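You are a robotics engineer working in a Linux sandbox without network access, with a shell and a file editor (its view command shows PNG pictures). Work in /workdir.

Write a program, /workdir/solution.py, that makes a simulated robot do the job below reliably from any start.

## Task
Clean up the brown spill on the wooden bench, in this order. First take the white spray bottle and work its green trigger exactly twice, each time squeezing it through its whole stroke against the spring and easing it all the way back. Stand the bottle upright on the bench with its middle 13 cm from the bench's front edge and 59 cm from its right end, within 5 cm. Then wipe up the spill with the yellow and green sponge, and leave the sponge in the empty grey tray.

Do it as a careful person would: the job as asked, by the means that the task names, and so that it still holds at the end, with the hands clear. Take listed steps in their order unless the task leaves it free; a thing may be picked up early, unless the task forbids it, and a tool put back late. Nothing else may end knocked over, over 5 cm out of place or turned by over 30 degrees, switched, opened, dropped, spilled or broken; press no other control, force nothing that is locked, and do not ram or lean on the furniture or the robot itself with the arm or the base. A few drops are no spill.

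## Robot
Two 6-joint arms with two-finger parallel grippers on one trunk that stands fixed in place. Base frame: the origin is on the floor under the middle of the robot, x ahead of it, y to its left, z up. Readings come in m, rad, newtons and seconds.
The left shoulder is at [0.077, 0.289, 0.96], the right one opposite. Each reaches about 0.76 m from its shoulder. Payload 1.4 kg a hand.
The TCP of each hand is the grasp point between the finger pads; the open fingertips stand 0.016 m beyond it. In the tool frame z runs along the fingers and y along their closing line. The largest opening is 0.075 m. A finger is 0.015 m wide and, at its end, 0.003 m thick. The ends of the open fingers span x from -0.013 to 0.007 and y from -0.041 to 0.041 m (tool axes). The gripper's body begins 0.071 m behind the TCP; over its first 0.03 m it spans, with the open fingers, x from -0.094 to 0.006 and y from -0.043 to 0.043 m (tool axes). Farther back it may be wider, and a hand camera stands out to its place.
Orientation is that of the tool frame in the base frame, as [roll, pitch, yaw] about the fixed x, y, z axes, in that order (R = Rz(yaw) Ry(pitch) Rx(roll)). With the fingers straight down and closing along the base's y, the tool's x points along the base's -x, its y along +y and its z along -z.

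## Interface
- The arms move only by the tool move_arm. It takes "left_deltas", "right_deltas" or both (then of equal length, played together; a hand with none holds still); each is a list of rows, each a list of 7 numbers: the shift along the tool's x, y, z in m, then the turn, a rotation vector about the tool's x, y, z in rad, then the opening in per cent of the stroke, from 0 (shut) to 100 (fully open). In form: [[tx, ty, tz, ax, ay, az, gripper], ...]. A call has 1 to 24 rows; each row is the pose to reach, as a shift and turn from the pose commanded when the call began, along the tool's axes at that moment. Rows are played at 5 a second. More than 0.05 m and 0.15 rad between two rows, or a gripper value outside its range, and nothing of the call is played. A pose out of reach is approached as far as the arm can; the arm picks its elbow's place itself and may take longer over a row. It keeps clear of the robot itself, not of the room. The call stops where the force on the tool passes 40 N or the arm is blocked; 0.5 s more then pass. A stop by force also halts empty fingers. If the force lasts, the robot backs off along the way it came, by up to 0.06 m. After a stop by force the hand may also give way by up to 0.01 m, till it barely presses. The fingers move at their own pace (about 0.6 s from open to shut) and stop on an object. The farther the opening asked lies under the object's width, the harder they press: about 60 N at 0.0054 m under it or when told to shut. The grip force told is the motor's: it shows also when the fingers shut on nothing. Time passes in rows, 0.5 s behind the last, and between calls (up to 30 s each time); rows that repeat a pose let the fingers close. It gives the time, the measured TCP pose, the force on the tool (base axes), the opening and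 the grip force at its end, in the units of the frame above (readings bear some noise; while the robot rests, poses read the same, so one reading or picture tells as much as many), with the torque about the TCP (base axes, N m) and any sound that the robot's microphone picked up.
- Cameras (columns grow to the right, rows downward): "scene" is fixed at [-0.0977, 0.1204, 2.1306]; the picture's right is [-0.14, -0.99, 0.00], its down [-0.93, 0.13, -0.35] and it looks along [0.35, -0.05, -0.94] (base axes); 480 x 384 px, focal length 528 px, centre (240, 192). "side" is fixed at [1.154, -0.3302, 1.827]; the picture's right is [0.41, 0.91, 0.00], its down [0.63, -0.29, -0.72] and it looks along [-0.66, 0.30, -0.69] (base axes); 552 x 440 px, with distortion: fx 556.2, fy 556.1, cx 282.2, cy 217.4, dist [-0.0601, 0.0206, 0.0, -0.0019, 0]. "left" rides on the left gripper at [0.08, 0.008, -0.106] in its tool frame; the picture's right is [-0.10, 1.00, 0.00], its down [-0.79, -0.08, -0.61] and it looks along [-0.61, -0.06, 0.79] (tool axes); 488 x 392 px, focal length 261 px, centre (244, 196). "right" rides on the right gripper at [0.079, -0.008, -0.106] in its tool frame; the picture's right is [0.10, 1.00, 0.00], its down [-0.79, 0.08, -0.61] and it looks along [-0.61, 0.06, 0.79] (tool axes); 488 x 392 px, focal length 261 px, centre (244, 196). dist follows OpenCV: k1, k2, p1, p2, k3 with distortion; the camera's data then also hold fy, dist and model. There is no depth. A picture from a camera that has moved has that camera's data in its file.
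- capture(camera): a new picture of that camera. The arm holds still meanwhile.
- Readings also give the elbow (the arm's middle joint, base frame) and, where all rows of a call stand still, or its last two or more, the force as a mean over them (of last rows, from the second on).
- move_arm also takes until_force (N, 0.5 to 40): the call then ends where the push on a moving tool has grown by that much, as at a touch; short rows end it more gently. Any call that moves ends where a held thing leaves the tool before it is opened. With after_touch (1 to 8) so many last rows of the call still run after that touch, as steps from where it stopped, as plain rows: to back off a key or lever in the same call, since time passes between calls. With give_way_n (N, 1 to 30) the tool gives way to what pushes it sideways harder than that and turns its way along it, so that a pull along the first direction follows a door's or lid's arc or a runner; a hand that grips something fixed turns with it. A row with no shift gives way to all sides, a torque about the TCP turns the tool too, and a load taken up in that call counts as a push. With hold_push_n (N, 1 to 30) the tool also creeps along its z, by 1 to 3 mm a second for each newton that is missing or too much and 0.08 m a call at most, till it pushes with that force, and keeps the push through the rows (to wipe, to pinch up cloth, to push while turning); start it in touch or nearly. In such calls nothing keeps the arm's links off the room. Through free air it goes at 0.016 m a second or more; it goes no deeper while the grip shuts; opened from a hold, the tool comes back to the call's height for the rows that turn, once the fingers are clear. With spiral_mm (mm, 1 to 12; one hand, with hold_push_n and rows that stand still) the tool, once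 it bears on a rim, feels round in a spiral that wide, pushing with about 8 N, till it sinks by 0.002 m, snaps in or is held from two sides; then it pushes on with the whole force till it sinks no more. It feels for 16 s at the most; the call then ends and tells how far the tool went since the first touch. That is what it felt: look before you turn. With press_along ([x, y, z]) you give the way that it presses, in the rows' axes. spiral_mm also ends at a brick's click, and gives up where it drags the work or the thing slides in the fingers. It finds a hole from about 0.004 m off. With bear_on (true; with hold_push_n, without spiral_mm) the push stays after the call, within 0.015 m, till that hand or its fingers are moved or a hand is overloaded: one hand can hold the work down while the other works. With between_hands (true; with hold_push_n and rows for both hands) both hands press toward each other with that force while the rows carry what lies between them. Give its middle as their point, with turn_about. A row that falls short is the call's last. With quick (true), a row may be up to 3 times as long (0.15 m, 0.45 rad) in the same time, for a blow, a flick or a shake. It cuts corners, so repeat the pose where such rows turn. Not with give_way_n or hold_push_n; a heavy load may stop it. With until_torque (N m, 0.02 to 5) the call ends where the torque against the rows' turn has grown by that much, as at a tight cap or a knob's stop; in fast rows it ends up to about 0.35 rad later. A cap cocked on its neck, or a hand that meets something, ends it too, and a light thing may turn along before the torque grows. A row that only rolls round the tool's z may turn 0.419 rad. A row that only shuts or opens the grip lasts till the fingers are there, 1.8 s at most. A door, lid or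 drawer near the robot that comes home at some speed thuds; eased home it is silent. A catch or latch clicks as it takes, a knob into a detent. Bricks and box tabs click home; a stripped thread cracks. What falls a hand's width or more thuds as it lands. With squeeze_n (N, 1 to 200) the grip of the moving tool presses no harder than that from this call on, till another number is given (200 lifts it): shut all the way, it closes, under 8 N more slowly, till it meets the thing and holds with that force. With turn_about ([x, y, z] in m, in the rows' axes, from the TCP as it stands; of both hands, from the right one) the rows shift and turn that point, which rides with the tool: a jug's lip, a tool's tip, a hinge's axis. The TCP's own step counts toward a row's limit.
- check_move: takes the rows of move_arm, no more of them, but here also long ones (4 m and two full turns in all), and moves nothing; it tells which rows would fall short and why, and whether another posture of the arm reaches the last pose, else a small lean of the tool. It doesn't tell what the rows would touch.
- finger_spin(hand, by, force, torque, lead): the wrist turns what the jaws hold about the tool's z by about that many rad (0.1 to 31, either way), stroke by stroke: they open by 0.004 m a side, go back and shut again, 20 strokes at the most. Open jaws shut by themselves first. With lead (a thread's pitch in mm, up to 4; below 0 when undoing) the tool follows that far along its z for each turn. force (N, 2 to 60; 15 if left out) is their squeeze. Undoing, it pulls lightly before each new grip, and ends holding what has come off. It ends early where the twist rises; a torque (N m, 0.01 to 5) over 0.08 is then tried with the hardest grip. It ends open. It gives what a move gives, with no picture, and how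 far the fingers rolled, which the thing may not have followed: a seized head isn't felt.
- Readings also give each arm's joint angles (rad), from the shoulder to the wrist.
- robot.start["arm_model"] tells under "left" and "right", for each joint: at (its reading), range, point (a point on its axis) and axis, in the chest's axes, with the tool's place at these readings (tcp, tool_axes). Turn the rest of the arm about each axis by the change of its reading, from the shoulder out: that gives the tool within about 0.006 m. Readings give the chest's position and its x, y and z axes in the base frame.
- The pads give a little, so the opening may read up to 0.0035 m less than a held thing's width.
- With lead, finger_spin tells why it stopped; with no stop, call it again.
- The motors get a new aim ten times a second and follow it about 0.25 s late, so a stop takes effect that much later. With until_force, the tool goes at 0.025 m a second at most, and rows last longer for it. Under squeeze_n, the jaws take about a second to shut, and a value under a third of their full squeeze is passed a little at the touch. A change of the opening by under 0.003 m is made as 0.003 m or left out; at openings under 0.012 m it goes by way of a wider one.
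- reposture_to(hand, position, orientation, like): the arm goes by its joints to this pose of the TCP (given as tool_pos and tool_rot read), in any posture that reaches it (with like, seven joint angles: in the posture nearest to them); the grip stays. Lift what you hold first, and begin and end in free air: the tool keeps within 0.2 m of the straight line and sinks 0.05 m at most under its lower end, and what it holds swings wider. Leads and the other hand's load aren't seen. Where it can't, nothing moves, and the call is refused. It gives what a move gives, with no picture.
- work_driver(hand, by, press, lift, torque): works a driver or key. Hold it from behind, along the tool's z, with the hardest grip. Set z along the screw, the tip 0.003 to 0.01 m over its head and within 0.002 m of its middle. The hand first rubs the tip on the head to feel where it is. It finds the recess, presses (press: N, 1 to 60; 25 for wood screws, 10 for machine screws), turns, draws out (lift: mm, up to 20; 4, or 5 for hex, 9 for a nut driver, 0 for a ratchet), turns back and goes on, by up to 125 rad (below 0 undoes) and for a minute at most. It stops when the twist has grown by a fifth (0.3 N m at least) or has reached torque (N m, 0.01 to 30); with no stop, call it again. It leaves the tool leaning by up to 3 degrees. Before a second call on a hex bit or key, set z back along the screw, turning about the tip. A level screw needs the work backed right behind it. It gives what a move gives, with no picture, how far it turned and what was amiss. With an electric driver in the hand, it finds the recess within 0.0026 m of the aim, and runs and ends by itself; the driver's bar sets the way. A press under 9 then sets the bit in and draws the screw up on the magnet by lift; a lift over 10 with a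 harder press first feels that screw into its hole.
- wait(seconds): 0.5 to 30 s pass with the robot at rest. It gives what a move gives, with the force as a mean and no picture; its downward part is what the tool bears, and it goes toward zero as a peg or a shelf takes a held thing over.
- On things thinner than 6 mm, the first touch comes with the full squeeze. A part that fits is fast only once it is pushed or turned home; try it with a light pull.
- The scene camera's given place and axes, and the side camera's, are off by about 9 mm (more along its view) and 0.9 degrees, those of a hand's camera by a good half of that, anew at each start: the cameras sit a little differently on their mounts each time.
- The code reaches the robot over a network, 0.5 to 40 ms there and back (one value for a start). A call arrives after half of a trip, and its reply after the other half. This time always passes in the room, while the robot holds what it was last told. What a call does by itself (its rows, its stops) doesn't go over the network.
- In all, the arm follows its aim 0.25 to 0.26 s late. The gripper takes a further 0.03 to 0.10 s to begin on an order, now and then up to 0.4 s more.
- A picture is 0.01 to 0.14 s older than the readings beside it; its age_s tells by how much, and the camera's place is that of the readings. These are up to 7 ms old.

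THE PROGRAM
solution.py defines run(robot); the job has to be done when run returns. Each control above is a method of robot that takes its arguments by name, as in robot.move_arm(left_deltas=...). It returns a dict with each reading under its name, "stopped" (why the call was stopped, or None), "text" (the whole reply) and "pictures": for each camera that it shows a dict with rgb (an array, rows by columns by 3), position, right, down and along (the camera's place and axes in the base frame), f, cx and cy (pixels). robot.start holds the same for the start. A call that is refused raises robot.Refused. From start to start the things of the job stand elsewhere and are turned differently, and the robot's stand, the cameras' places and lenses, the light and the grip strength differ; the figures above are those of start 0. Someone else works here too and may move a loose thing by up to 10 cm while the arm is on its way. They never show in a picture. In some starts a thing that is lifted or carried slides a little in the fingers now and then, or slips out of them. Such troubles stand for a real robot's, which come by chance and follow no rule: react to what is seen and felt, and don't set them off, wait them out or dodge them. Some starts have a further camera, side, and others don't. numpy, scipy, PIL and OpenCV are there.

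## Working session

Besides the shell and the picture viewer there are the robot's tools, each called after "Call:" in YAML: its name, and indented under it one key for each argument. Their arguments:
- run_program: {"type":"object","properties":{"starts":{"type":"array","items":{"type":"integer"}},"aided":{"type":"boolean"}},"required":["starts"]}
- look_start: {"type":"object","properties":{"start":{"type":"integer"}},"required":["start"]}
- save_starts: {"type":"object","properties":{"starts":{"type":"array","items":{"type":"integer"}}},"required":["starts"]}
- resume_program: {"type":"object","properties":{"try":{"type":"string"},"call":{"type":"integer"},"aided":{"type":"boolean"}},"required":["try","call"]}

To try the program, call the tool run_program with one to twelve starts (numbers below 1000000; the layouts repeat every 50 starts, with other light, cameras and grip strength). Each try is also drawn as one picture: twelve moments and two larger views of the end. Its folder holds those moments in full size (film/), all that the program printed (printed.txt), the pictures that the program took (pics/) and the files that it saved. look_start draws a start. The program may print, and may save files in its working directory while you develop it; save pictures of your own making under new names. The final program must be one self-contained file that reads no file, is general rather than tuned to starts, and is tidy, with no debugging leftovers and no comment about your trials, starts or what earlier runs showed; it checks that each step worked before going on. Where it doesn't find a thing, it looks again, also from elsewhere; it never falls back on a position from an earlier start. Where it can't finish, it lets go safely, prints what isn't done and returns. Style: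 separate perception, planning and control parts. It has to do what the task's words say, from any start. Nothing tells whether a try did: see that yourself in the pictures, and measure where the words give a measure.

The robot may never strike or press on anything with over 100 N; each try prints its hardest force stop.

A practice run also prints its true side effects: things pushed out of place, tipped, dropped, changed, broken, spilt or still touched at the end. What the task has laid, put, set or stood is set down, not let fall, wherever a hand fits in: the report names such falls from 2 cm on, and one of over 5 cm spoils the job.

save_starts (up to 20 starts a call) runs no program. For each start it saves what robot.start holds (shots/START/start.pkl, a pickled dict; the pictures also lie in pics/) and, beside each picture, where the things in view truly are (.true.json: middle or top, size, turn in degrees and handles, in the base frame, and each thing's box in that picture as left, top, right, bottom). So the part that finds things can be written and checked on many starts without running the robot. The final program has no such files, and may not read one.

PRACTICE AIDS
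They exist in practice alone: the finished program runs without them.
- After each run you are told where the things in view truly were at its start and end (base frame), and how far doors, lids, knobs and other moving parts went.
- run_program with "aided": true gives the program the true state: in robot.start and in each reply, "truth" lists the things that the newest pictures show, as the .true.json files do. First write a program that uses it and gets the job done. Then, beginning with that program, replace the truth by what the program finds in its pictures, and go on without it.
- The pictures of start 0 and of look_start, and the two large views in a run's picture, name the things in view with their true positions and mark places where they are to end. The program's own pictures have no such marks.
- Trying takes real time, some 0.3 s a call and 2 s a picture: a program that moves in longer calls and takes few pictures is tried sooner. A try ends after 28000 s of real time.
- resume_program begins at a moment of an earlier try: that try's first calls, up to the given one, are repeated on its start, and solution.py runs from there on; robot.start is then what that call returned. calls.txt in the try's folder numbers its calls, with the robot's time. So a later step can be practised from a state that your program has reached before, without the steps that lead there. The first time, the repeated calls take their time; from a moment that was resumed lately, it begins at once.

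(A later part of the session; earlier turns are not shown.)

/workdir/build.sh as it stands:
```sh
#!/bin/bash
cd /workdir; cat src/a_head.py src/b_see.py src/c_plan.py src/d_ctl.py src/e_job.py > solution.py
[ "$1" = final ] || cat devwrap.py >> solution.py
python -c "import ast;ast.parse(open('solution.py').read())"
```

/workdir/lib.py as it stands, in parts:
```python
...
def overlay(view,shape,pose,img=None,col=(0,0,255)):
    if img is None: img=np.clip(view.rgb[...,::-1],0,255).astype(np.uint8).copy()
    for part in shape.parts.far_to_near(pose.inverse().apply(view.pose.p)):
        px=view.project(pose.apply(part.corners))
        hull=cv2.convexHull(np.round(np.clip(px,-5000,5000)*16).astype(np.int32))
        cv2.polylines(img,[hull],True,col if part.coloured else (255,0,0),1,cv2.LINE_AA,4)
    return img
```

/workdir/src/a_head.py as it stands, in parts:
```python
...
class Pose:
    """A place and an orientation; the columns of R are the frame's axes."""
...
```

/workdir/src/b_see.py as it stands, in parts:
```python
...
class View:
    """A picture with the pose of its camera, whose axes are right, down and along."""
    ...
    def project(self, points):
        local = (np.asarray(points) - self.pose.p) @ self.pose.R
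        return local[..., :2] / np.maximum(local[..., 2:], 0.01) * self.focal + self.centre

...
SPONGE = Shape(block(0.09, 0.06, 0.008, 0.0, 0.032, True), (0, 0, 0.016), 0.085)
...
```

```bash
cd /workdir; cat src/e_job.py; cat devwrap.py faults.py t25.py nv.py
```

```text
# ======================================================================================
# The job
# ======================================================================================

PARKED = {"left": Pose.tool((0.28, 0.27, 1.06), 0, rad(70)),
          "right": Pose.tool((0.28, -0.50, 1.06), 0, rad(70))}
ATTEMPTS = 8


def park(hand):
    hand.move(PARKED[hand.name], opening=MAX_OPENING)


def persist(step, let_go):
    """Do a step; after a setback let go of everything and begin the step anew."""
    for attempt in range(ATTEMPTS):
        try:
            if attempt:
                let_go()
            return step()
        except Setback as setback:
            print(f"Setback: {setback}.")
    raise Trouble("there were too many setbacks")


# ---- The survey ----


def measure_corner(hand):
    """The bench's front right corner, from a far and a close look that agree.

    Each look counts most for the edge that it sees lengthwise.
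    """
    far_lookouts = [Pose.tool((x, y, 1.05), rad(heading), rad(dip)) for x, y, heading, dip in (
        (0.36, -0.58, -60, 62), (0.40, -0.62, -75, 55), (0.30, -0.45, -45, 60),
        (0.42, -0.40, -65, 70), (0.25, -0.65, -30, 55))]
    for far in far_lookouts:
        hand.move(far)
        rough = find_corner(hand.look(calibrate=True), (0.4, -0.85), (0.25, 0.35))
        if rough is None:
            continue
        for close in itertools.islice(corner_lookouts(hand.arm, rough), 2):
            hand.move(close)
            corner = find_corner(hand.look(calibrate=True), rough + (0.02, 0.02, 0), (0.13, 0.13))
            if corner is not None and norm(corner - rough) < 0.06:
                hand.move(far)
                return corner + (rough - corner) * (0.75, 0.25, 0)
    raise Trouble("the bench's front right corner was not found")


def survey(left, right):
    """Find the bench's edges and the spill."""
    for hand in (left, right):
        hand.move(Pose.tool((0.9 * hand.aim.p[0], hand.aim.p[1], 1.06), 0, rad(70)))
    front, right_end, _ = measure_corner(right)
    places = [on_bench((front + 0.13, y)) for y in (0.08, -0.02, 0.2)]
    stain = left.search(spill_lookouts(left.arm, places),
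                        lambda view: find_spill(view, (front + 0.12, 0.05), (0.1, 0.3)),
                        "the spill")
    park(left)
    left.look(calibrate=True)
    return Site(front, right_end, stain.mean(0))


# ---- The bottle ----

GOAL_TOLERANCE = 0.02


def close_in(hand, grip, bottle, standoffs, detect=track_bottle):
    """Approach a grip; at each distance look and correct until the hand is in line."""
    for standoff in standoffs:
        for _ in range(3):
            ready = standing_off(hand.arm, grip.on(bottle), standoff)
            hand.reach(ready, speed=0.12, opening=grip.opening)
            seen = detect(hand.look(), bottle)
            if seen is None:
                raise Setback("the bottle is not where it was")
            shift, swing = grip.on(bottle).gap(grip.on(seen.pose))
            bottle, detect = seen.pose, track_bottle
            if shift < standoff / 4 and swing < rad(12):
                break
        else:
            raise Setback("the hand does not get in line with the bottle")
    hand.reach(grip.on(bottle), speed=0.08)


def draw_back(hand):
    """Take the open fingers away from the bottle, as far as the arm has room."""
    distances = STANDOFF * np.array([1.0, 0.7, 0.4, 0.0])
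    hand.move(standing_off(hand.arm, hand.aim, *distances), speed=0.1, load=0.0)


class BottleWork:
    """The right hand holds and moves the bottle; the left hand works its trigger."""

    def __init__(self, left, right, site):
        self.pincher, self.holder, self.site = left, right, site
        self.spraying = site.spraying(right.arm)
        self.planner = TurnPlanner(right.arm, self.spraying.p)
        self.grip = None            # while the right hand is at the bottle
        self.grip_height = None     # over the bench, while it holds the bottle
        self.pinching = False       # while the left hand is at the bottle
        self.strokes = 0
        self.failures = collections.Counter()       # of each grip, since one last took hold

    @property
    def promising_grips(self):
        return [grip for grip in GRIPS if self.failures[grip] < 2]

    def spray(self):
        """Take the bottle, aim it at the spill and make the strokes that are still due."""
        if self.strokes < STROKES:
            self.take_for_spraying()
            self.carry_to(self.spraying)
            self.close_in_on_trigger()
            while self.strokes < STROKES:
                self.stroke()
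            self.leave_trigger()

    def stand_at_goal(self):
        """Set the bottle down at its place, and move it again until it is seen to stand there."""
        arm, stand = self.holder.arm, None
        for _ in range(4):
            if self.grip:
                stand = easiest_stand(arm, self.grip, self.site.goal)
                self.carry_to(stand)
                self.release()
            bottle = self.locate(stand)
            if norm(on_bench(bottle.apply(BOTTLE_MIDDLE)) - self.site.goal) < GOAL_TOLERANCE:
                return park(self.holder)
            self.take(safest_grip(arm, bottle, self.promising_grips), bottle)
        raise Trouble("the bottle does not stay at its place")

    def let_go(self):
        """Leave the bottle standing where it is, from any state."""
        if self.pinching:
            self.leave_trigger()
        if self.grip:
            self.release()

    def locate(self, guess=None):
        """The standing bottle, confirmed by a close look."""
        hand = self.holder
        for attempt in range(6):
            if guess is None:
                guess = hand.search(bottle_lookouts(hand.arm, self.site), find_bottle,
                                    "the standing bottle").pose
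            close_ups = list(itertools.islice(bottle_close_ups(hand.arm, guess), 1 + attempt // 2))
            if not close_ups:
                raise Trouble("the bottle is out of reach")
            hand.move(close_ups[-1])
            seen = find_bottle(hand.look(calibrate=True))
            if seen is None:
                guess = None
                continue
            distance = norm(seen.pose.apply(COLLAR) - guess.apply(COLLAR))
            if distance < 0.045 and abs(wrap(seen.pose.heading - guess.heading)) < rad(20):
                return seen.pose
            guess = seen.pose
        raise Trouble("the bottle could not be seen clearly")

    def take_for_spraying(self):
        """Get hold of the bottle's head from behind, standing it down turned where need be."""
        stand = None
        for _ in range(5):
            bottle = self.locate(stand)
            grip, stand = self.planner.next_step(bottle, self.promising_grips)
            self.take(grip, bottle)
            if stand is None:
                return
            if norm((stand.p - bottle.p)[:2]) < 0.015:
                self.turn_to(stand.heading)
            else:
                self.carry_to(stand)
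            self.release()
        raise Trouble("the bottle could not be turned to the hand")

    def take(self, grip, bottle):
        hand = self.holder
        self.failures[grip] += 1
        hand.move(raised(hand.arm, standing_off(hand.arm, grip.on(bottle), STANDOFF), OVER_BOTTLE))
        self.grip = grip
        close_in(hand, grip, bottle, (STANDOFF, 0.035))
        hand.set_opening(grip.width + 0.012)
        hand.set_opening(0.0, step=0.004)
        self.grip_height = hand.pose.p[2] - BENCH_Z
        self.check_hold()
        self.failures.clear()
        hand.move(hand.aim, speed=0.08, load=0.5 * pause_in_carry(hand.arm, hand.aim)[1])

    def check_hold(self):
        if abs(self.holder.width - self.grip.width) > 0.005:
            raise Setback("the bottle is not held properly")

    def at_grip_height(self, tool):
        return Pose(on_bench(tool.p, self.grip_height), tool.R)

    def hop(self, tool):
        """Lift the bottle, carry it a short way and let it sink to a pause, all in one call."""
        hand, lift = self.holder, CARRY_HEIGHT * UP
        hand.travel([(self.at_grip_height(hand.aim).shifted(lift), BOTTLE_WEIGHT, 5),
                     (tool.shifted(lift), BOTTLE_WEIGHT, 14),
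                     (*pause_in_carry(hand.arm, tool), 5)])
        self.check_hold()

    def carry_to(self, stand):
        hand = self.holder
        start, goal = self.at_grip_height(hand.aim), self.at_grip_height(self.grip.on(stand))
        distance, angle = start.gap(goal)
        shares = np.linspace(0, 1, int((distance + 0.3 * angle) / 0.33) + 2)[1:-1]
        for tool in within_reach(hand.arm, [start.towards(goal, share) for share in shares]):
            self.hop(tool)
        self.hop(goal)
        error = goal.p - self.at_grip_height(hand.pose).p
        if norm(error) > 0.012:
            self.hop(goal.shifted(error))

    def turn_to(self, heading):
        """Turn the bottle on its foot."""
        foot = (self.holder.aim @ self.grip.tool.inverse()).p
        tool = self.grip.on(Pose.upright(foot, heading))
        self.holder.move(self.at_grip_height(tool), speed=0.1)
        self.check_hold()

    def release(self):
        """Lower the bottle onto the bench if the fingers hold it, open them and draw back."""
        hand = self.holder
        if self.grip_height and hand.width > EMPTY:
            down = self.at_grip_height(Pose(hand.pose.p, hand.aim.R))
            hand.move(down, speed=0.05, load=0.6 * hand.load)
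            hand.move(down.shifted(-0.002 * UP), speed=0.06, load=0.0)
        self.grip_height = None
        hand.set_opening(self.grip.opening, step=0.005)
        draw_back(hand)
        hand.rise_to(OVER_BOTTLE, opening=MAX_OPENING)
        self.grip = None

    def close_in_on_trigger(self):
        bottle = self.holder.pose @ self.grip.tool.inverse()
        ready = standing_off(self.pincher.arm, PINCH.on(bottle), 0.085)
        self.pincher.move(aside(self.pincher.arm, ready))
        self.pinching = True
        close_in(self.pincher, PINCH, bottle, (0.085, 0.05, 0.025), catch_bottle)

    def stroke(self):
        """Squeeze the trigger until it clicks at the end of its stroke, and ease it back."""
        hand = self.pincher
        self.check_hold()
        hand.set_opening(0.072)
        try:
            hand.set_opening(0.042, step=0.003, squeeze_n=30)
        finally:
            clicked = hand.link.heard("click")
            self.strokes += clicked
        hand.set_opening(0.072, step=0.003)
        if not clicked:
            raise Setback("the trigger did not reach the end of its stroke")
        if hand.width < 0.069:
            raise Setback("the trigger is not free")

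    def leave_trigger(self):
        hand = self.pincher
        hand.set_opening(MAX_OPENING, step=0.003)
        draw_back(hand)
        self.pinching = False
        hand.move(aside(hand.arm, hand.aim))
        park(hand)


# ---- The sponge ----


class SpongeWork:
    """The left hand wipes with the sponge and lays it in the tray; the right hand looks on."""

    def __init__(self, left, right, site):
        self.hand, self.watcher, self.site = left, right, site
        self.stain = self.tray = None
        self.engaged = False        # while the hand is low at the sponge
        self.bench_error = 0.0      # how much higher than it is the hand sees the bench

    @property
    def holding(self):
        return self.hand.opening == 0 and self.hand.width > EMPTY

    def wipe(self):
        """Wipe until no stain is seen any more."""
        if self.stain is None:
            self.measure_stain()
        self.take(self.locate_sponge(self.site.spill + (-0.04, 0.2, 0)))
        remains = self.stain
        for _ in range(4):
            self.scrub(remains)
            remains = self.remaining_stain()
            if remains is None:
                return
        raise Trouble("some of the spill does not come off")

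    def put_away(self):
        """Lay the sponge in the tray, again until it is seen to lie there."""
        last_place = self.site.spill + (0, 0.15, 0)
        for _ in range(4):
            if self.holding:
                self.lay_in_tray()
                last_place = self.tray.p
            sponge = self.locate_sponge(last_place)
            if lies_in_tray(sponge, self.tray):
                return park(self.hand)
            self.take(sponge)
        raise Trouble("the sponge does not stay in the tray")

    def let_go(self):
        """Leave the sponge lying beside the spill, or where it has slipped to."""
        if self.holding:
            place = beside_spill(self.hand.arm, self.site)
            self.hand.rise_to(SPONGE_GRIP[2] + OVER_RIM, load=0.0)
            self.hand.move(Pose(on_bench(place.p, self.hand.aim.p[2] - BENCH_Z),
                                self.tool_for(place).R), speed=0.15)
            self.set_down(place)
        if self.engaged:
            self.withdraw()

    def measure_stain(self):
        """See the spill once more, from close by and with the hand that is to wipe it."""
        spill = self.site.spill
        self.stain = self.hand.search(close_ups(self.hand.arm, spill),
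                                      lambda view: find_spill(view, spill, (0.08, 0.1)),
                                      "the spill")
        self.site.spill = self.stain.mean(0)

    def locate(self, detect, what, place):
        """A thing on the bench, once two looks agree of which the second is from close by."""
        hand, last = self.hand, None
        for _ in range(6):
            last = last or hand.search(bench_lookouts(hand.arm, place), detect, what)
            lookouts = itertools.islice(close_ups(hand.arm, last.pose.p), 3)
            seen = hand.scan(lookouts, detect)
            if seen and norm(seen.pose.p - last.pose.p) < 0.04:
                return seen.pose
            last = seen
        raise Trouble(f"{what} could not be seen clearly")

    def locate_sponge(self, place):
        """Find the tray first, as it may hide part of the sponge, and then the sponge."""
        front = self.site.front
        tray_place = self.tray.p if self.tray else self.site.spill + (-0.04, 0.33, 0)
        tray = self.locate(lambda view: find_tray(view, front), "the tray", tray_place)
        self.tray = Pose.upright(on_bench(tray.p), tray.heading)
        return self.locate(lambda view: find_sponge(view, front, self.tray), "the sponge", place)

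    def tool_for(self, sponge, load=0.0):
        tool = sponge_tool(self.hand.arm, sponge.shifted(self.bench_error * UP), load)
        if tool is None:
            raise Trouble("the left hand cannot take the sponge to its place")
        return tool

    def take(self, sponge):
        hand = self.hand
        self.engaged, self.bench_error = True, 0.0
        for standoff in (0.08, 0.04):
            tool = self.tool_for(sponge_to_hand(hand.arm, sponge))
            hand.reach(tool.backed(standoff), tolerance=0.003, speed=0.15)
            seen = track_sponge(hand.look(), sponge, self.tray)
            if seen is None or norm(seen.pose.p - sponge.p) > standoff / 3:
                raise Setback("the sponge is not where it was")
            sponge = seen.pose
        hand.reach(self.tool_for(sponge_to_hand(hand.arm, sponge)), tolerance=0.003, speed=0.08)
        hand.set_opening(0.0, squeeze_n=SPONGE_SQUEEZE)
        self.bench_error = np.clip(hand.pose.p[2] - SPONGE_GRIP[2] - BENCH_Z, -0.012, 0.012)
        hand.move(hand.aim.shifted(HOVER * UP), speed=0.1)
        self.check_hold()

    def check_hold(self):
        if not self.holding:
            raise Setback("the sponge is not in the hand")

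    def scrub(self, remains):
        hand = self.hand
        path = [self.tool_for(pose, -WIPING_PUSH)
                for pose in wiping_path(hand.arm, self.stain, remains)]
        hand.move(path[0].shifted(HOVER * UP), speed=0.15)
        hand.move(path[0], speed=0.08, load=-WIPING_PUSH)
        for tool in path[1:]:
            hand.move(tool, speed=0.14)
        hand.move(hand.aim.shifted(HOVER * UP), speed=0.1, load=0.0)
        hand.move(self.tool_for(beside_spill(hand.arm, self.site)).shifted(HOVER * UP), speed=0.15)
        self.check_hold()

    def remaining_stain(self):
        """The points of the spill that the right hand's camera still sees, or None."""
        def inspect(view):
            patches, share_seen = find_stain(view, self.site.spill, (0.075, 0.08))
            return patches if share_seen > 0.9 else None

        lookouts = spill_lookouts(self.watcher.arm, [self.site.spill - (0, 0.04, 0)])
        patches = self.watcher.search(lookouts, inspect, "a clear view of the spill")
        park(self.watcher)
        return np.vstack(patches) if patches else None

    def lay_in_tray(self):
        """Carry the sponge low, lift it over the rim, correct by a look and let it down."""
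        hand = self.hand
        above = self.tool_for(place_in_tray(hand.arm, self.tray)).shifted(OVER_RIM * UP)
        halfway = hand.aim.towards(above, max(1 - 0.16 / norm(above.p - hand.aim.p), 0.0))
        hand.move(Pose(np.append(halfway.p[:2], above.p[2]), halfway.R), speed=0.15)
        hand.reach(above, tolerance=0.003, speed=0.15)
        seen = track_tray(hand.look(), self.tray)
        if seen is None:
            raise Setback("the tray is not where it was")
        self.tray = Pose.upright(on_bench(seen.pose.p), seen.pose.heading)
        first, *others, last = way_into_tray(hand.arm, self.tray)
        hand.reach(self.tool_for(first), tolerance=0.003, speed=0.1)
        self.check_hold()
        for sponge in others:
            hand.move(self.tool_for(sponge), speed=0.06)
        self.set_down(last)
        self.withdraw()

    def set_down(self, sponge):
        tool = self.tool_for(sponge)
        self.hand.move(tool, speed=0.06)
        self.hand.move(tool, speed=0.06, load=-1.0)

    def withdraw(self):
        hand = self.hand
        hand.set_opening(MAX_OPENING, step=0.006)
        hand.link.call("wait", seconds=1.0)
        hand.rise_to(0.1, speed=0.08, load=0.0)
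        hand.rise_to(0.18)
        self.engaged = False


def run(robot):
    left, right = Link(robot).hands
    undone = ["spraying twice", "standing the bottle at its place", "wiping up the spill",
              "leaving the sponge in the tray"]
    work = None
    try:
        site = persist(lambda: survey(left, right), lambda: None)
        bottle, sponge = BottleWork(left, right, site), SpongeWork(left, right, site)
        for work, step in ((bottle, bottle.spray), (bottle, bottle.stand_at_goal),
                           (sponge, sponge.wipe), (sponge, sponge.put_away)):
            persist(step, work.let_go)
            undone.pop(0)
        print("The job is done.")
    except Trouble as trouble:
        print(f"Giving up: {trouble}. Not done: {', '.join(undone)}.")
        for _ in range(3 if work else 0):
            with contextlib.suppress(Trouble):
                return work.let_go()


import pickle as _pickle, traceback as _tb
class _Rec:
    def __init__(s,robot): s._r=robot; s.start=robot.start; s.Refused=robot.Refused; s.log=[('start',{},dict(robot.start))]; s.notes=[]
    def __getattr__(s,n):
        def f(**k):
            rep=getattr(s._r,n)(**k); s.log.append((n,k,dict(rep)))
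            if rep.get('stopped'): print('   #STOP',len(s.log)-1)
            for line in rep.get('text','').split('\n'):
                if not line.startswith(('stops so','stopped','heard: click','t:','left_','right_','chest','taken','left joints','right joints')): print('   #',len(s.log)-1,line[:200])
            return rep
        return f
def _truth(name):
    for n,k,r in _REC.log[::-1]:
        for t in r.get('truth') or []:
            if t['name']==name: return t
def _plain(x):
    if isinstance(x,Pose): return ('Pose',x.p,x.R)
    if isinstance(x,Sighting): return ('Sighting',x.pose.p,x.pose.R,x.overlap,x.evidence)
    if isinstance(x,View): return ('View',x.pose.p,x.pose.R,x.rgb.clip(0,255).astype(np.uint8),x.clear>0.5,x.focal,x.centre)
    if isinstance(x,(list,tuple)): return [_plain(y) for y in x]
    return x if isinstance(x,(int,float,str,np.ndarray,type(None))) else str(type(x))
_depth=[0]
def _spy(name):
    f=globals()[name]
    def g(*a):
        _depth[0]+=1
        try: out=f(*a)
        finally: _depth[0]-=1
        if _depth[0]==0: _REC.notes.append((len(_REC.log)-1,name,_plain(a),_plain(out)))
        return out
    globals()[name]=g
for _n in ('catch_bottle','track_bottle','find_bottle','find_sponge','find_tray','find_stain','find_corner','track_tray','track_sponge'): _spy(_n)
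_run=run
def run(robot):
    global _REC
    np.set_printoptions(suppress=True,precision=4,linewidth=200)
    _REC=_Rec(robot)
    try: _run(_REC)
    except Exception: _tb.print_exc(file=__import__('sys').stdout)
    finally:
        for n,k,r in _REC.log[1:]:
            if 'pictures' in r: r['pictures']={c:{a:b for a,b in p.items() if a!='rgb'} for c,p in (r['pictures'] or {}).items()}
        _pickle.dump(_REC.log,open('log.pkl','wb')); _pickle.dump(_REC.notes,open('notes.pkl','wb'))

# ---- dev only: injected faults ----
_FAULTS = FAULTLIST
_done = set()
def _once(name):
    if name in _FAULTS and name not in _done:
        _done.add(name); print('   FAULT', name, 'at', len(_REC.log)-1); return True
def _rng(): return np.random.default_rng(int(abs(_REC.start['left_tool_pos'][0]*1e4+_REC.start['right_tool_pos'][1]*1e5))+len(_REC.log))
def _offset(lo=0.04,hi=0.1):
    r=_rng(); d=r.uniform(lo,hi)*along(r.uniform(0,2*np.pi)); print('   offset',d); return d
_bl=BottleWork.locate
def _locate(self,guess=None):
    b=_bl(self,guess)
    return Pose.upright(b.p+_offset(),b.heading+_rng().uniform(-0.4,0.4)) if _once('bottle moved') else b
BottleWork.locate=_locate
_sl=SpongeWork.locate_sponge
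def _locs(self,place):
    s=_sl(self,place)
    return s.shifted(_offset()) if _once('sponge moved') else s
SpongeWork.locate_sponge=_locs
def _drop(hand):
    hand.set_opening(MAX_OPENING); hand.link.call('wait',seconds=1.0); hand.move(hand.aim.shifted(0.045*UP)); hand.set_opening(0.0); hand.fall_back('emulated slip')
_rs=SpongeWork.remaining_stain
def _rem(self):
    if _once('drop after wipe'): _drop(self.hand)
    return _rs(self)
SpongeWork.remaining_stain=_rem
_sc=SpongeWork.scrub
def _scrub(self,remains):
    if _once('drop on spill'):
        self.hand.move(self.tool_for(wiping_path(self.hand.arm,self.stain,remains)[0]).shifted(HOVER*UP).shifted(-0.03*along(self.hand.arm.heading_to(self.site.spill)+np.pi/2))); _drop(self.hand)
    return _sc(self,remains)
SpongeWork.scrub=_scrub
_li=SpongeWork.lay_in_tray
def _lay(self):
    if _once('tray moved'): self.tray=self.tray.shifted(_offset())
    return _li(self)
SpongeWork.lay_in_tray=_lay
_wi=way_into_tray
def way_into_tray(arm,tray):
    if _once('rim'):
        s=place_in_tray(arm,tray); cross=abs(np.cos(s.heading-tray.heading))<0.7
        k=int(_rng().integers(3)); d=[(0.022 if cross else 0.045,0,0),(-0.03 if cross else -0.052,0,0),(0,0.06 if cross else 0.04,0)][k]; print('   rim',d)
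        s=s@ORIGIN.shifted(d)
        return [s.shifted(OVER_RIM*UP),s.shifted(0.03*UP)]
    return _wi(arm,tray)
from lib import *
def unview(v):
    V=View({'rgb':v[3],'f':v[5],'cx':v[6][0]+.5,'cy':v[6][1]+.5},Pose(v[1],v[2])); V.clear=v[4].astype(np.float32); return V
def hide_walls(view,tray):
    eye = tray.inverse().apply(view.pose.p)
    corners = TRAY.parts.corners * (1, 1, 1.15)
    for axis in (0, 1):
        wall = corners[corners[:, axis] * np.sign(eye[axis]) > TRAY_SIZE[axis] / 2 - 0.016]
        if abs(eye[axis]) > TRAY_SIZE[axis] / 2:
            view.hide(tray.apply(wall))
def raw(view, mask, shape, places):
    sightings = []
    for place in places:
        fitter = Fitter(view, mask, shape, on_bench(place, shape.centre[2]), size=70)
        for heading in (-60, 0, 60):
            guess = Pose.upright(on_bench(place), rad(heading))
            sightings.append(fitter.judge(fitter.refine(guess, ROUGH, (5, 5, 4, 3, 2, 2, 1))))
    rough = max(sightings, key=lambda found: found.overlap).pose
    guesses = [Pose.upright(on_bench(rough.p), rough.heading + swing) for swing in rad([0, 90])]
    fitter = Fitter(view, mask, shape, guesses[0].apply(shape.centre))
    f=max((fitter.judge(fitter.refine(guess, ROUGH, COARSE_TO_FINE)) for guess in guesses), key=lambda found: found.overlap)
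    W=(0.03,0.03,0.015,rad(20),rad(20),rad(25))
    gs=[Pose(on_bench(f.pose.p,0.02),turn(f.pose.heading*UP)@turn(v)) for v in rad([(0,25,0),(0,-25,0),(25,0,0),(-25,0,0)])]
    g=max((fitter.judge(fitter.refine(guess, W, COARSE_TO_FINE)) for guess in gs), key=lambda found: found.overlap)
    return f,g
for run in sys.argv[1:]:
    notes=pickle.load(open(run+'/notes.pkl','rb')); log=pickle.load(open(run+'/log.pkl','rb'))
    w=[i for i,(n,k,r) in enumerate(log) if n=='wait'][0]
    tray=None
    for i,n,a,o in notes:
        if i<w and n=='track_tray' and o: tray=Pose.upright(on_bench(o[1]),Pose(o[1],o[2]).heading)
        if i>w and n=='find_sponge':
            V=unview(a[0]); t={x['name']:x for x in log[i][2].get('truth') or []}
            hide_walls(V,tray)
            b=blobs(V.foam*V.clear>0.5,150); c=np.array(t['sponge']['centre'])
            pl=min((V.at_height(x.mean(0),0.736) for x in b if V.at_height(x.mean(0),0.736) is not None),key=lambda p:norm(p-c))
            s=f'{run[5:]} {i}'
            for f in raw(V,V.foam,SPONGE,[pl]):
                P=f.pose
                s+=f' | err {np.round(1000*(P.apply(SPONGE.centre)-c))} z %.3f top %.3f lean %.0f h %.0f o %.3f'%(P.p[2]-0.72,P.apply(rounded(0.09,0.06,0.008,0))[:,2].max()-0.72,np.degrees(P.lean),np.degrees(P.heading),f.overlap)
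            print(s)
"""nv.py run out ncols scale [from [to]] : montage of the program's looks with the fits drawn in"""
from lib import *
import json
run,out,n,sc=sys.argv[1],sys.argv[2],int(sys.argv[3]),float(sys.argv[4])
lo=int(sys.argv[5]) if len(sys.argv)>5 else 0; hi=int(sys.argv[6]) if len(sys.argv)>6 else 10**6
def unview(v):
    V=View({'rgb':v[3],'f':v[5],'cx':v[6][0]+.5,'cy':v[6][1]+.5},Pose(v[1],v[2])); V.clear=v[4].astype(np.float32); return V
notes=pickle.load(open(run+'/notes.pkl','rb')); log=pickle.load(open(run+'/log.pkl','rb'))
ims=[]
for i,name,a,o in notes:
    if not lo<=i<=hi: continue
    V=unview(a[0]); img=V.rgb[...,::-1].astype(np.uint8).copy(); txt=f'{i} {name}'
    t={x['name']:x for x in log[i][2].get('truth') or []}
    if isinstance(o,tuple) and o[0]=='Sighting':
        P=Pose(o[1],o[2]); sh={'find_sponge':SPONGE,'track_sponge':SPONGE,'find_tray':TRAY,'track_tray':TRAY}.get(name,BOTTLE); overlay(V,sh,P,img)
        txt+=f' o={o[3]:.2f} e={o[4]*1e4:.1f}'
        s=f'{i} {name} {np.round(P.apply(sh.centre),3)} h={np.degrees(P.heading):.0f} lean={np.degrees(P.lean):.1f} o={o[3]:.2f} e={o[4]*1e4:.1f}'
        if sh is BOTTLE and 'spray bottle trigger' in t:
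            s+=f' pivot err {np.round(1000*(P.apply((0.0362,0,0.248))-t["spray bottle trigger"]["pivot"]))}'
            if 'spray bottle' in t: s+=f' dh={np.degrees(wrap(P.heading-rad(t["spray bottle"]["yaw"]+180))):.0f} tilt={t["spray bottle"]["tilt"]}'
        if sh is SPONGE and 'sponge' in t: s+=f' err {np.round(1000*(P.apply(sh.centre)-t["sponge"]["centre"]))}'
        if sh is TRAY and 'fittings tray' in t: s+=f' err {np.round(1000*(P.apply(sh.centre)-t["fittings tray"]["centre"]))}'
        print(s)
    elif name=='find_corner' and o is not None:
        cv2.circle(img,tuple(V.project(o).astype(int)),5,(0,0,255),1); print(i,name,o)
    elif name=='find_stain':
        for p in o[0]:
            for q in V.project(p)[::3].astype(int): cv2.circle(img,tuple(q),0,(255,0,255),-1)
        print(i,name,[(len(p),np.round(p.mean(0)[:2],3)) for p in o[0]][:4],round(o[1],2))
    else: print(i,name,o); txt+=' NONE'
    img=cv2.resize(img,None,fx=sc,fy=sc,interpolation=cv2.INTER_AREA if sc<1 else cv2.INTER_CUBIC); cv2.putText(img,txt,(5,img.shape[0]-8),0,0.55,(0,255,255),2); ims.append(img)
H=max(i.shape[0] for i in ims); W=max(i.shape[1] for i in ims); ims=[cv2.copyMakeBorder(i,0,H-i.shape[0],0,W-i.shape[1],0) for i in ims]
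while len(ims)%n: ims.append(ims[0]*0)
cv2.imwrite(out,np.vstack([np.hstack(ims[i:i+n]) for i in range(0,len(ims),n)]))
```

```bash
cd /workdir; ./build.sh; cat lib.py; for s in 43 44 17; do echo == $s; cat runs/029_start$s/printed.txt; done
```

```text
import pickle,glob,time,sys,os
src=''.join(open('/workdir/src/'+f).read() for f in ['a_head.py','b_see.py','c_plan.py','d_ctl.py'])
exec(compile(src,'all_src','exec'))
np.set_printoptions(suppress=True,precision=4,linewidth=200)
def tool_of(rd,h):
    return Pose(np.array(rd[h+'_tool_pos']),Rotation.from_euler('xyz',rd[h+'_tool_rot']).as_matrix())
TW=[]
def views(run):
    """yield (index, hand, view, truth-dict, tool)"""
    log=pickle.load(open(run+'/log.pkl','rb')); st=log[0][2]; rd=st
    cams={h:HandCamera(st['pictures'][h],tool_of(st,h)) for h in ('left','right')}
    for h in cams: cams[h].calibrate(st['pictures'][h],tool_of(st,h))
    truth={}
    for n,k,r in log:
        for t in r.get('truth') or []: truth.setdefault(t['name'],t)
    out=[]
    for i,(n,k,r) in enumerate(log):
        if 'left_tool_pos' in r: rd=r
        for t in r.get('truth') or []: truth[t['name']]=t
        if n=='capture' and k['camera'] in cams:
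            h=k['camera']; pic=r['pictures'][h]
            if rd[h+'_gripper_width']>0.074 and rd[h+'_tool_pos'][2]>0.97: cams[h].calibrate(pic,tool_of(rd,h))
            tool=tool_of(rd,h)@cams[h].twist; TW.append((h,np.round(np.degrees(turn_vector(cams[h].twist.R)),1)))
            out.append((i,h,cams[h].view(pic,tool,rd[h+'_gripper_width']),dict(truth),tool))
    return out
def true_bottle(t):
    b=t['spray bottle']; hd=rad(b['yaw']+180)
    return Pose.upright(np.array(b['centre'])-0.005*along(hd)-[0,0,0.135],hd)
def true_sponge(t):
    c=np.array(t['sponge']['corners']); d=c[1]-c[0]
    if norm(d[:2])<0.075: d=c[2]-c[1]
    return Pose.upright(on_bench(t['sponge']['centre']),heading_of(d))
def true_tray(t):
    b=t['fittings tray']; return Pose.upright(on_bench(b['centre']),rad(b['yaw']+90))
def overlay(view,shape,pose,img=None,col=(0,0,255)):
    if img is None: img=np.clip(view.rgb[...,::-1],0,255).astype(np.uint8).copy()
    for part in shape.parts.far_to_near(pose.inverse().apply(view.pose.p)):
        px=view.project(pose.apply(part.corners))
        hull=cv2.convexHull(np.round(np.clip(px,-5000,5000)*16).astype(np.int32))
        cv2.polylines(img,[hull],True,col if part.coloured else (255,0,0),1,cv2.LINE_AA,4)
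    return img
== 43
   FAULT sponge moved at 72
   offset [0.034 0.055 0.   ]
Setback: the sponge is not where it was.
   FAULT drop on spill at 97
Setback: emulated slip.
   FAULT tray moved at 141
   offset [0.0336 0.0426 0.    ]
   FAULT rim at 145
   rim (0.045, 0, 0)
Giving up: the left hand cannot take the sponge to its place. Not done: leaving the sponge in the tray.
== 44
   FAULT sponge moved at 76
   offset [0.0634 0.0439 0.    ]
Setback: the sponge is not where it was.
   FAULT drop on spill at 102
Setback: emulated slip.
   FAULT tray moved at 146
   offset [0.0442 0.0527 0.    ]
   FAULT rim at 150
   rim (-0.052, 0, 0)
The job is done.
== 17
   FAULT sponge moved at 82
   offset [0.0554 0.0237 0.    ]
Setback: the sponge is not where it was.
   FAULT drop on spill at 106
Setback: emulated slip.
   FAULT tray moved at 150
   offset [0.074 0.037 0.   ]
Setback: the tray is not where it was.
   FAULT rim at 186
   rim (0, 0.06, 0)
The job is done.
```

```bash
cd /workdir; python nv.py runs/029_start43 v/a.png 4 0.8 140; python nv.py runs/029_start44 v/b.png 4 0.8 145
```

```text
140 find_stain [] 1.0
145 track_tray [0.561 0.455 0.741] h=20 lean=0.2 o=0.97 e=99.1 err [45. 20. -1.]
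155 find_tray [0.518 0.439 0.743] h=14 lean=0.4 o=0.99 e=168.1 err [3. 5. 1.]
157 find_tray [0.517 0.436 0.74 ] h=14 lean=0.5 o=0.98 e=180.6 err [ 2.  2. -2.]
159 find_sponge None
161 find_sponge None
163 find_sponge [0.709 0.521 0.705] h=-71 lean=8.3 o=0.89 e=42.1 err [ 99.  49. -58.]
165 find_sponge None
167 find_sponge [0.635 0.472 0.763] h=-75 lean=4.1 o=0.94 e=63.4 err [25. -0.  0.]
169 find_sponge [0.649 0.481 0.704] h=-73 lean=4.8 o=0.80 e=39.4 err [ 39.   9. -59.]
171 find_sponge [0.645 0.479 0.727] h=-74 lean=8.4 o=0.82 e=44.8 err [ 35.   7. -36.]
145 find_stain [] 1.0
150 track_tray [0.533 0.37  0.742] h=63 lean=0.1 o=0.95 e=117.3 err [35. 53.  0.]
159 find_tray [0.503 0.317 0.735] h=66 lean=0.9 o=0.95 e=81.5 err [ 5.  0. -7.]
161 find_tray [0.502 0.314 0.739] h=66 lean=0.4 o=0.95 e=86.7 err [ 4. -3. -3.]
163 find_sponge [0.504 0.328 0.745] h=63 lean=0.3 o=0.98 e=48.8 err [-2.  1.  5.]
165 find_sponge [0.504 0.324 0.746] h=63 lean=0.7 o=0.98 e=53.4 err [-2. -3.  6.]
```

View /workdir/v/a.png

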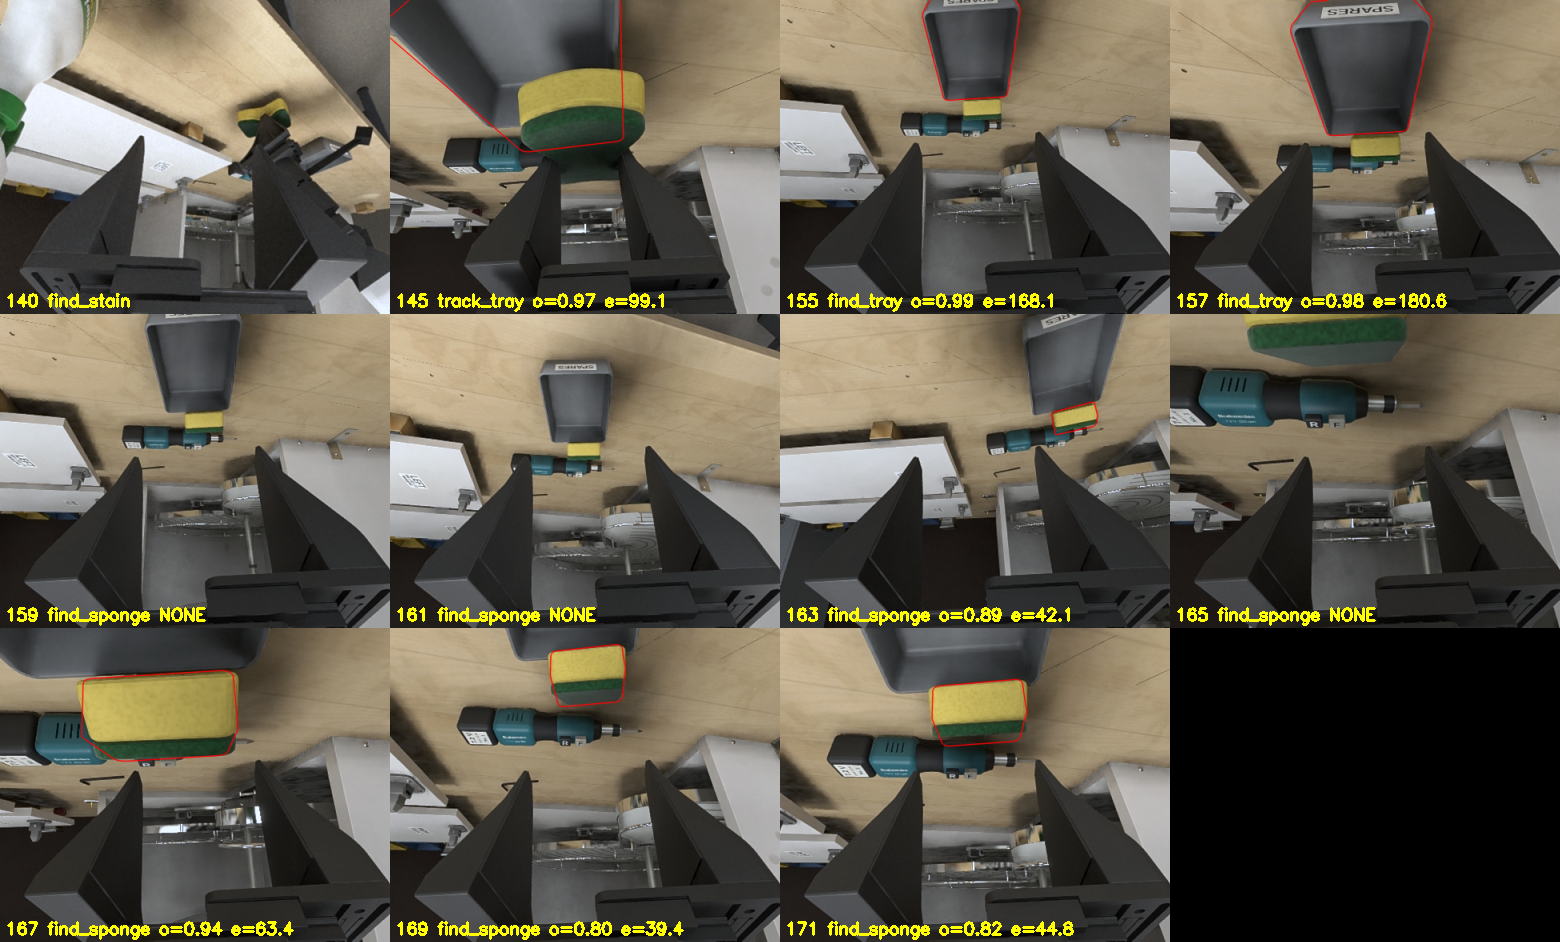

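View /workdir/v/b.png

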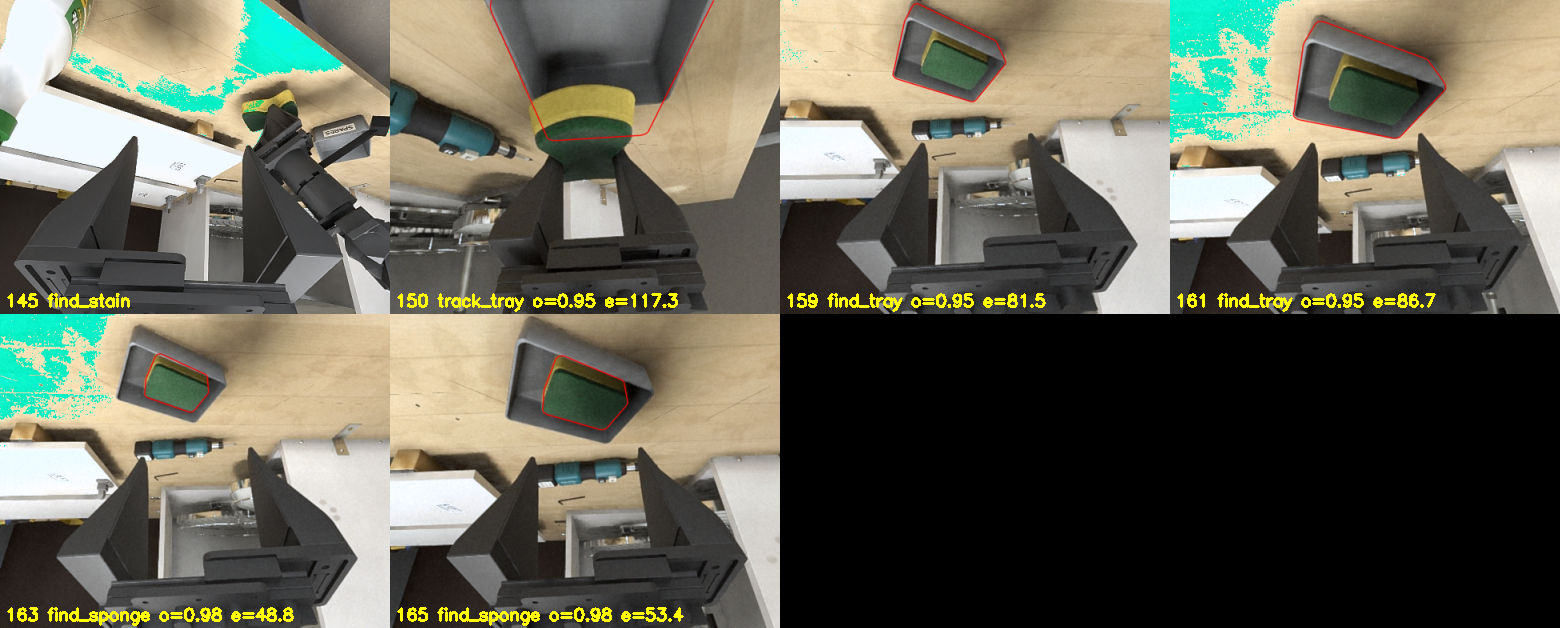

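```bash
cd /workdir; sed -i 's/img=V.rgb\[...,::-1\].astype(np.uint8).copy()/img=V.rgb[...,::-1].clip(0,255).astype(np.uint8).copy()/' nv.py
cat > t33.py <<'E'
from lib import *
def unview(v):
    V=View({'rgb':v[3],'f':v[5],'cx':v[6][0]+.5,'cy':v[6][1]+.5},Pose(v[1],v[2])); V.clear=v[4].astype(np.float32); return V
ims=[]
for run in sys.argv[1:]:
    notes=pickle.load(open(run+'/notes.pkl','rb')); log=pickle.load(open(run+'/log.pkl','rb'))
    fs=[x for x in notes if x[1]=='find_sponge' and x[3]][-2:]
    for i,n,a,o in fs:
        V=unview(a[0]); P=Pose(o[1],o[2]); img=overlay(V,SPONGE,P); img[V.clear<0.5]//=2
        c=V.project(P.p).astype(int); img=cv2.copyMakeBorder(img,100,100,100,100,0)[c[1]+10:c[1]+190,c[0]:c[0]+200]
        img=cv2.resize(img,None,fx=2,fy=2,interpolation=cv2.INTER_CUBIC)
        t={x['name']:x for x in log[i][2].get('truth') or []}
        cv2.putText(img,f'{run[5:]} o={o[3]:.3f} z={P.p[2]-.72:.3f} l={np.degrees(P.lean):.0f}',(5,350),0,0.5,(0,255,255),1); ims.append(img)
        print(run,i,t['sponge']['centre'],t['sponge'].get('tilt'),np.round(P.p,3),round(o[3],3))
while len(ims)%4: ims.append(ims[0]*0)
cv2.imwrite('v/a.png',np.vstack([np.hstack(ims[i:i+4]) for i in range(0,len(ims),4)]))
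E
python t33.py runs/029_start{49,17,36,41} runs/028_start{17,43}
```

```text
runs/029_start49 196 [0.539, 0.463, 0.756] None [0.538 0.454 0.73 ] 0.911
runs/029_start49 198 [0.539, 0.463, 0.756] None [0.551 0.462 0.746] 0.94
runs/029_start17 231 [0.52, 0.323, 0.76] None [0.527 0.33  0.702] 0.846
runs/029_start17 233 [0.52, 0.323, 0.76] None [0.53  0.331 0.706] 0.925
runs/029_start36 200 [0.492, 0.264, 0.763] None [0.511 0.276 0.715] 0.898
runs/029_start36 202 [0.492, 0.264, 0.763] None [0.516 0.269 0.705] 0.861
runs/029_start41 198 [0.447, 0.379, 0.761] None [0.47  0.391 0.696] 0.827
runs/029_start41 200 [0.447, 0.379, 0.761] None [0.473 0.388 0.7  ] 0.887
runs/028_start17 125 [0.477, 0.301, 0.74] None [0.461 0.302 0.733] 0.974
runs/028_start17 127 [0.477, 0.301, 0.74] None [0.462 0.303 0.733] 0.982
runs/028_start43 120 [0.52, 0.437, 0.74] None [0.506 0.435 0.74 ] 0.98
runs/028_start43 122 [0.52, 0.437, 0.74] None [0.508 0.437 0.735] 0.982
```

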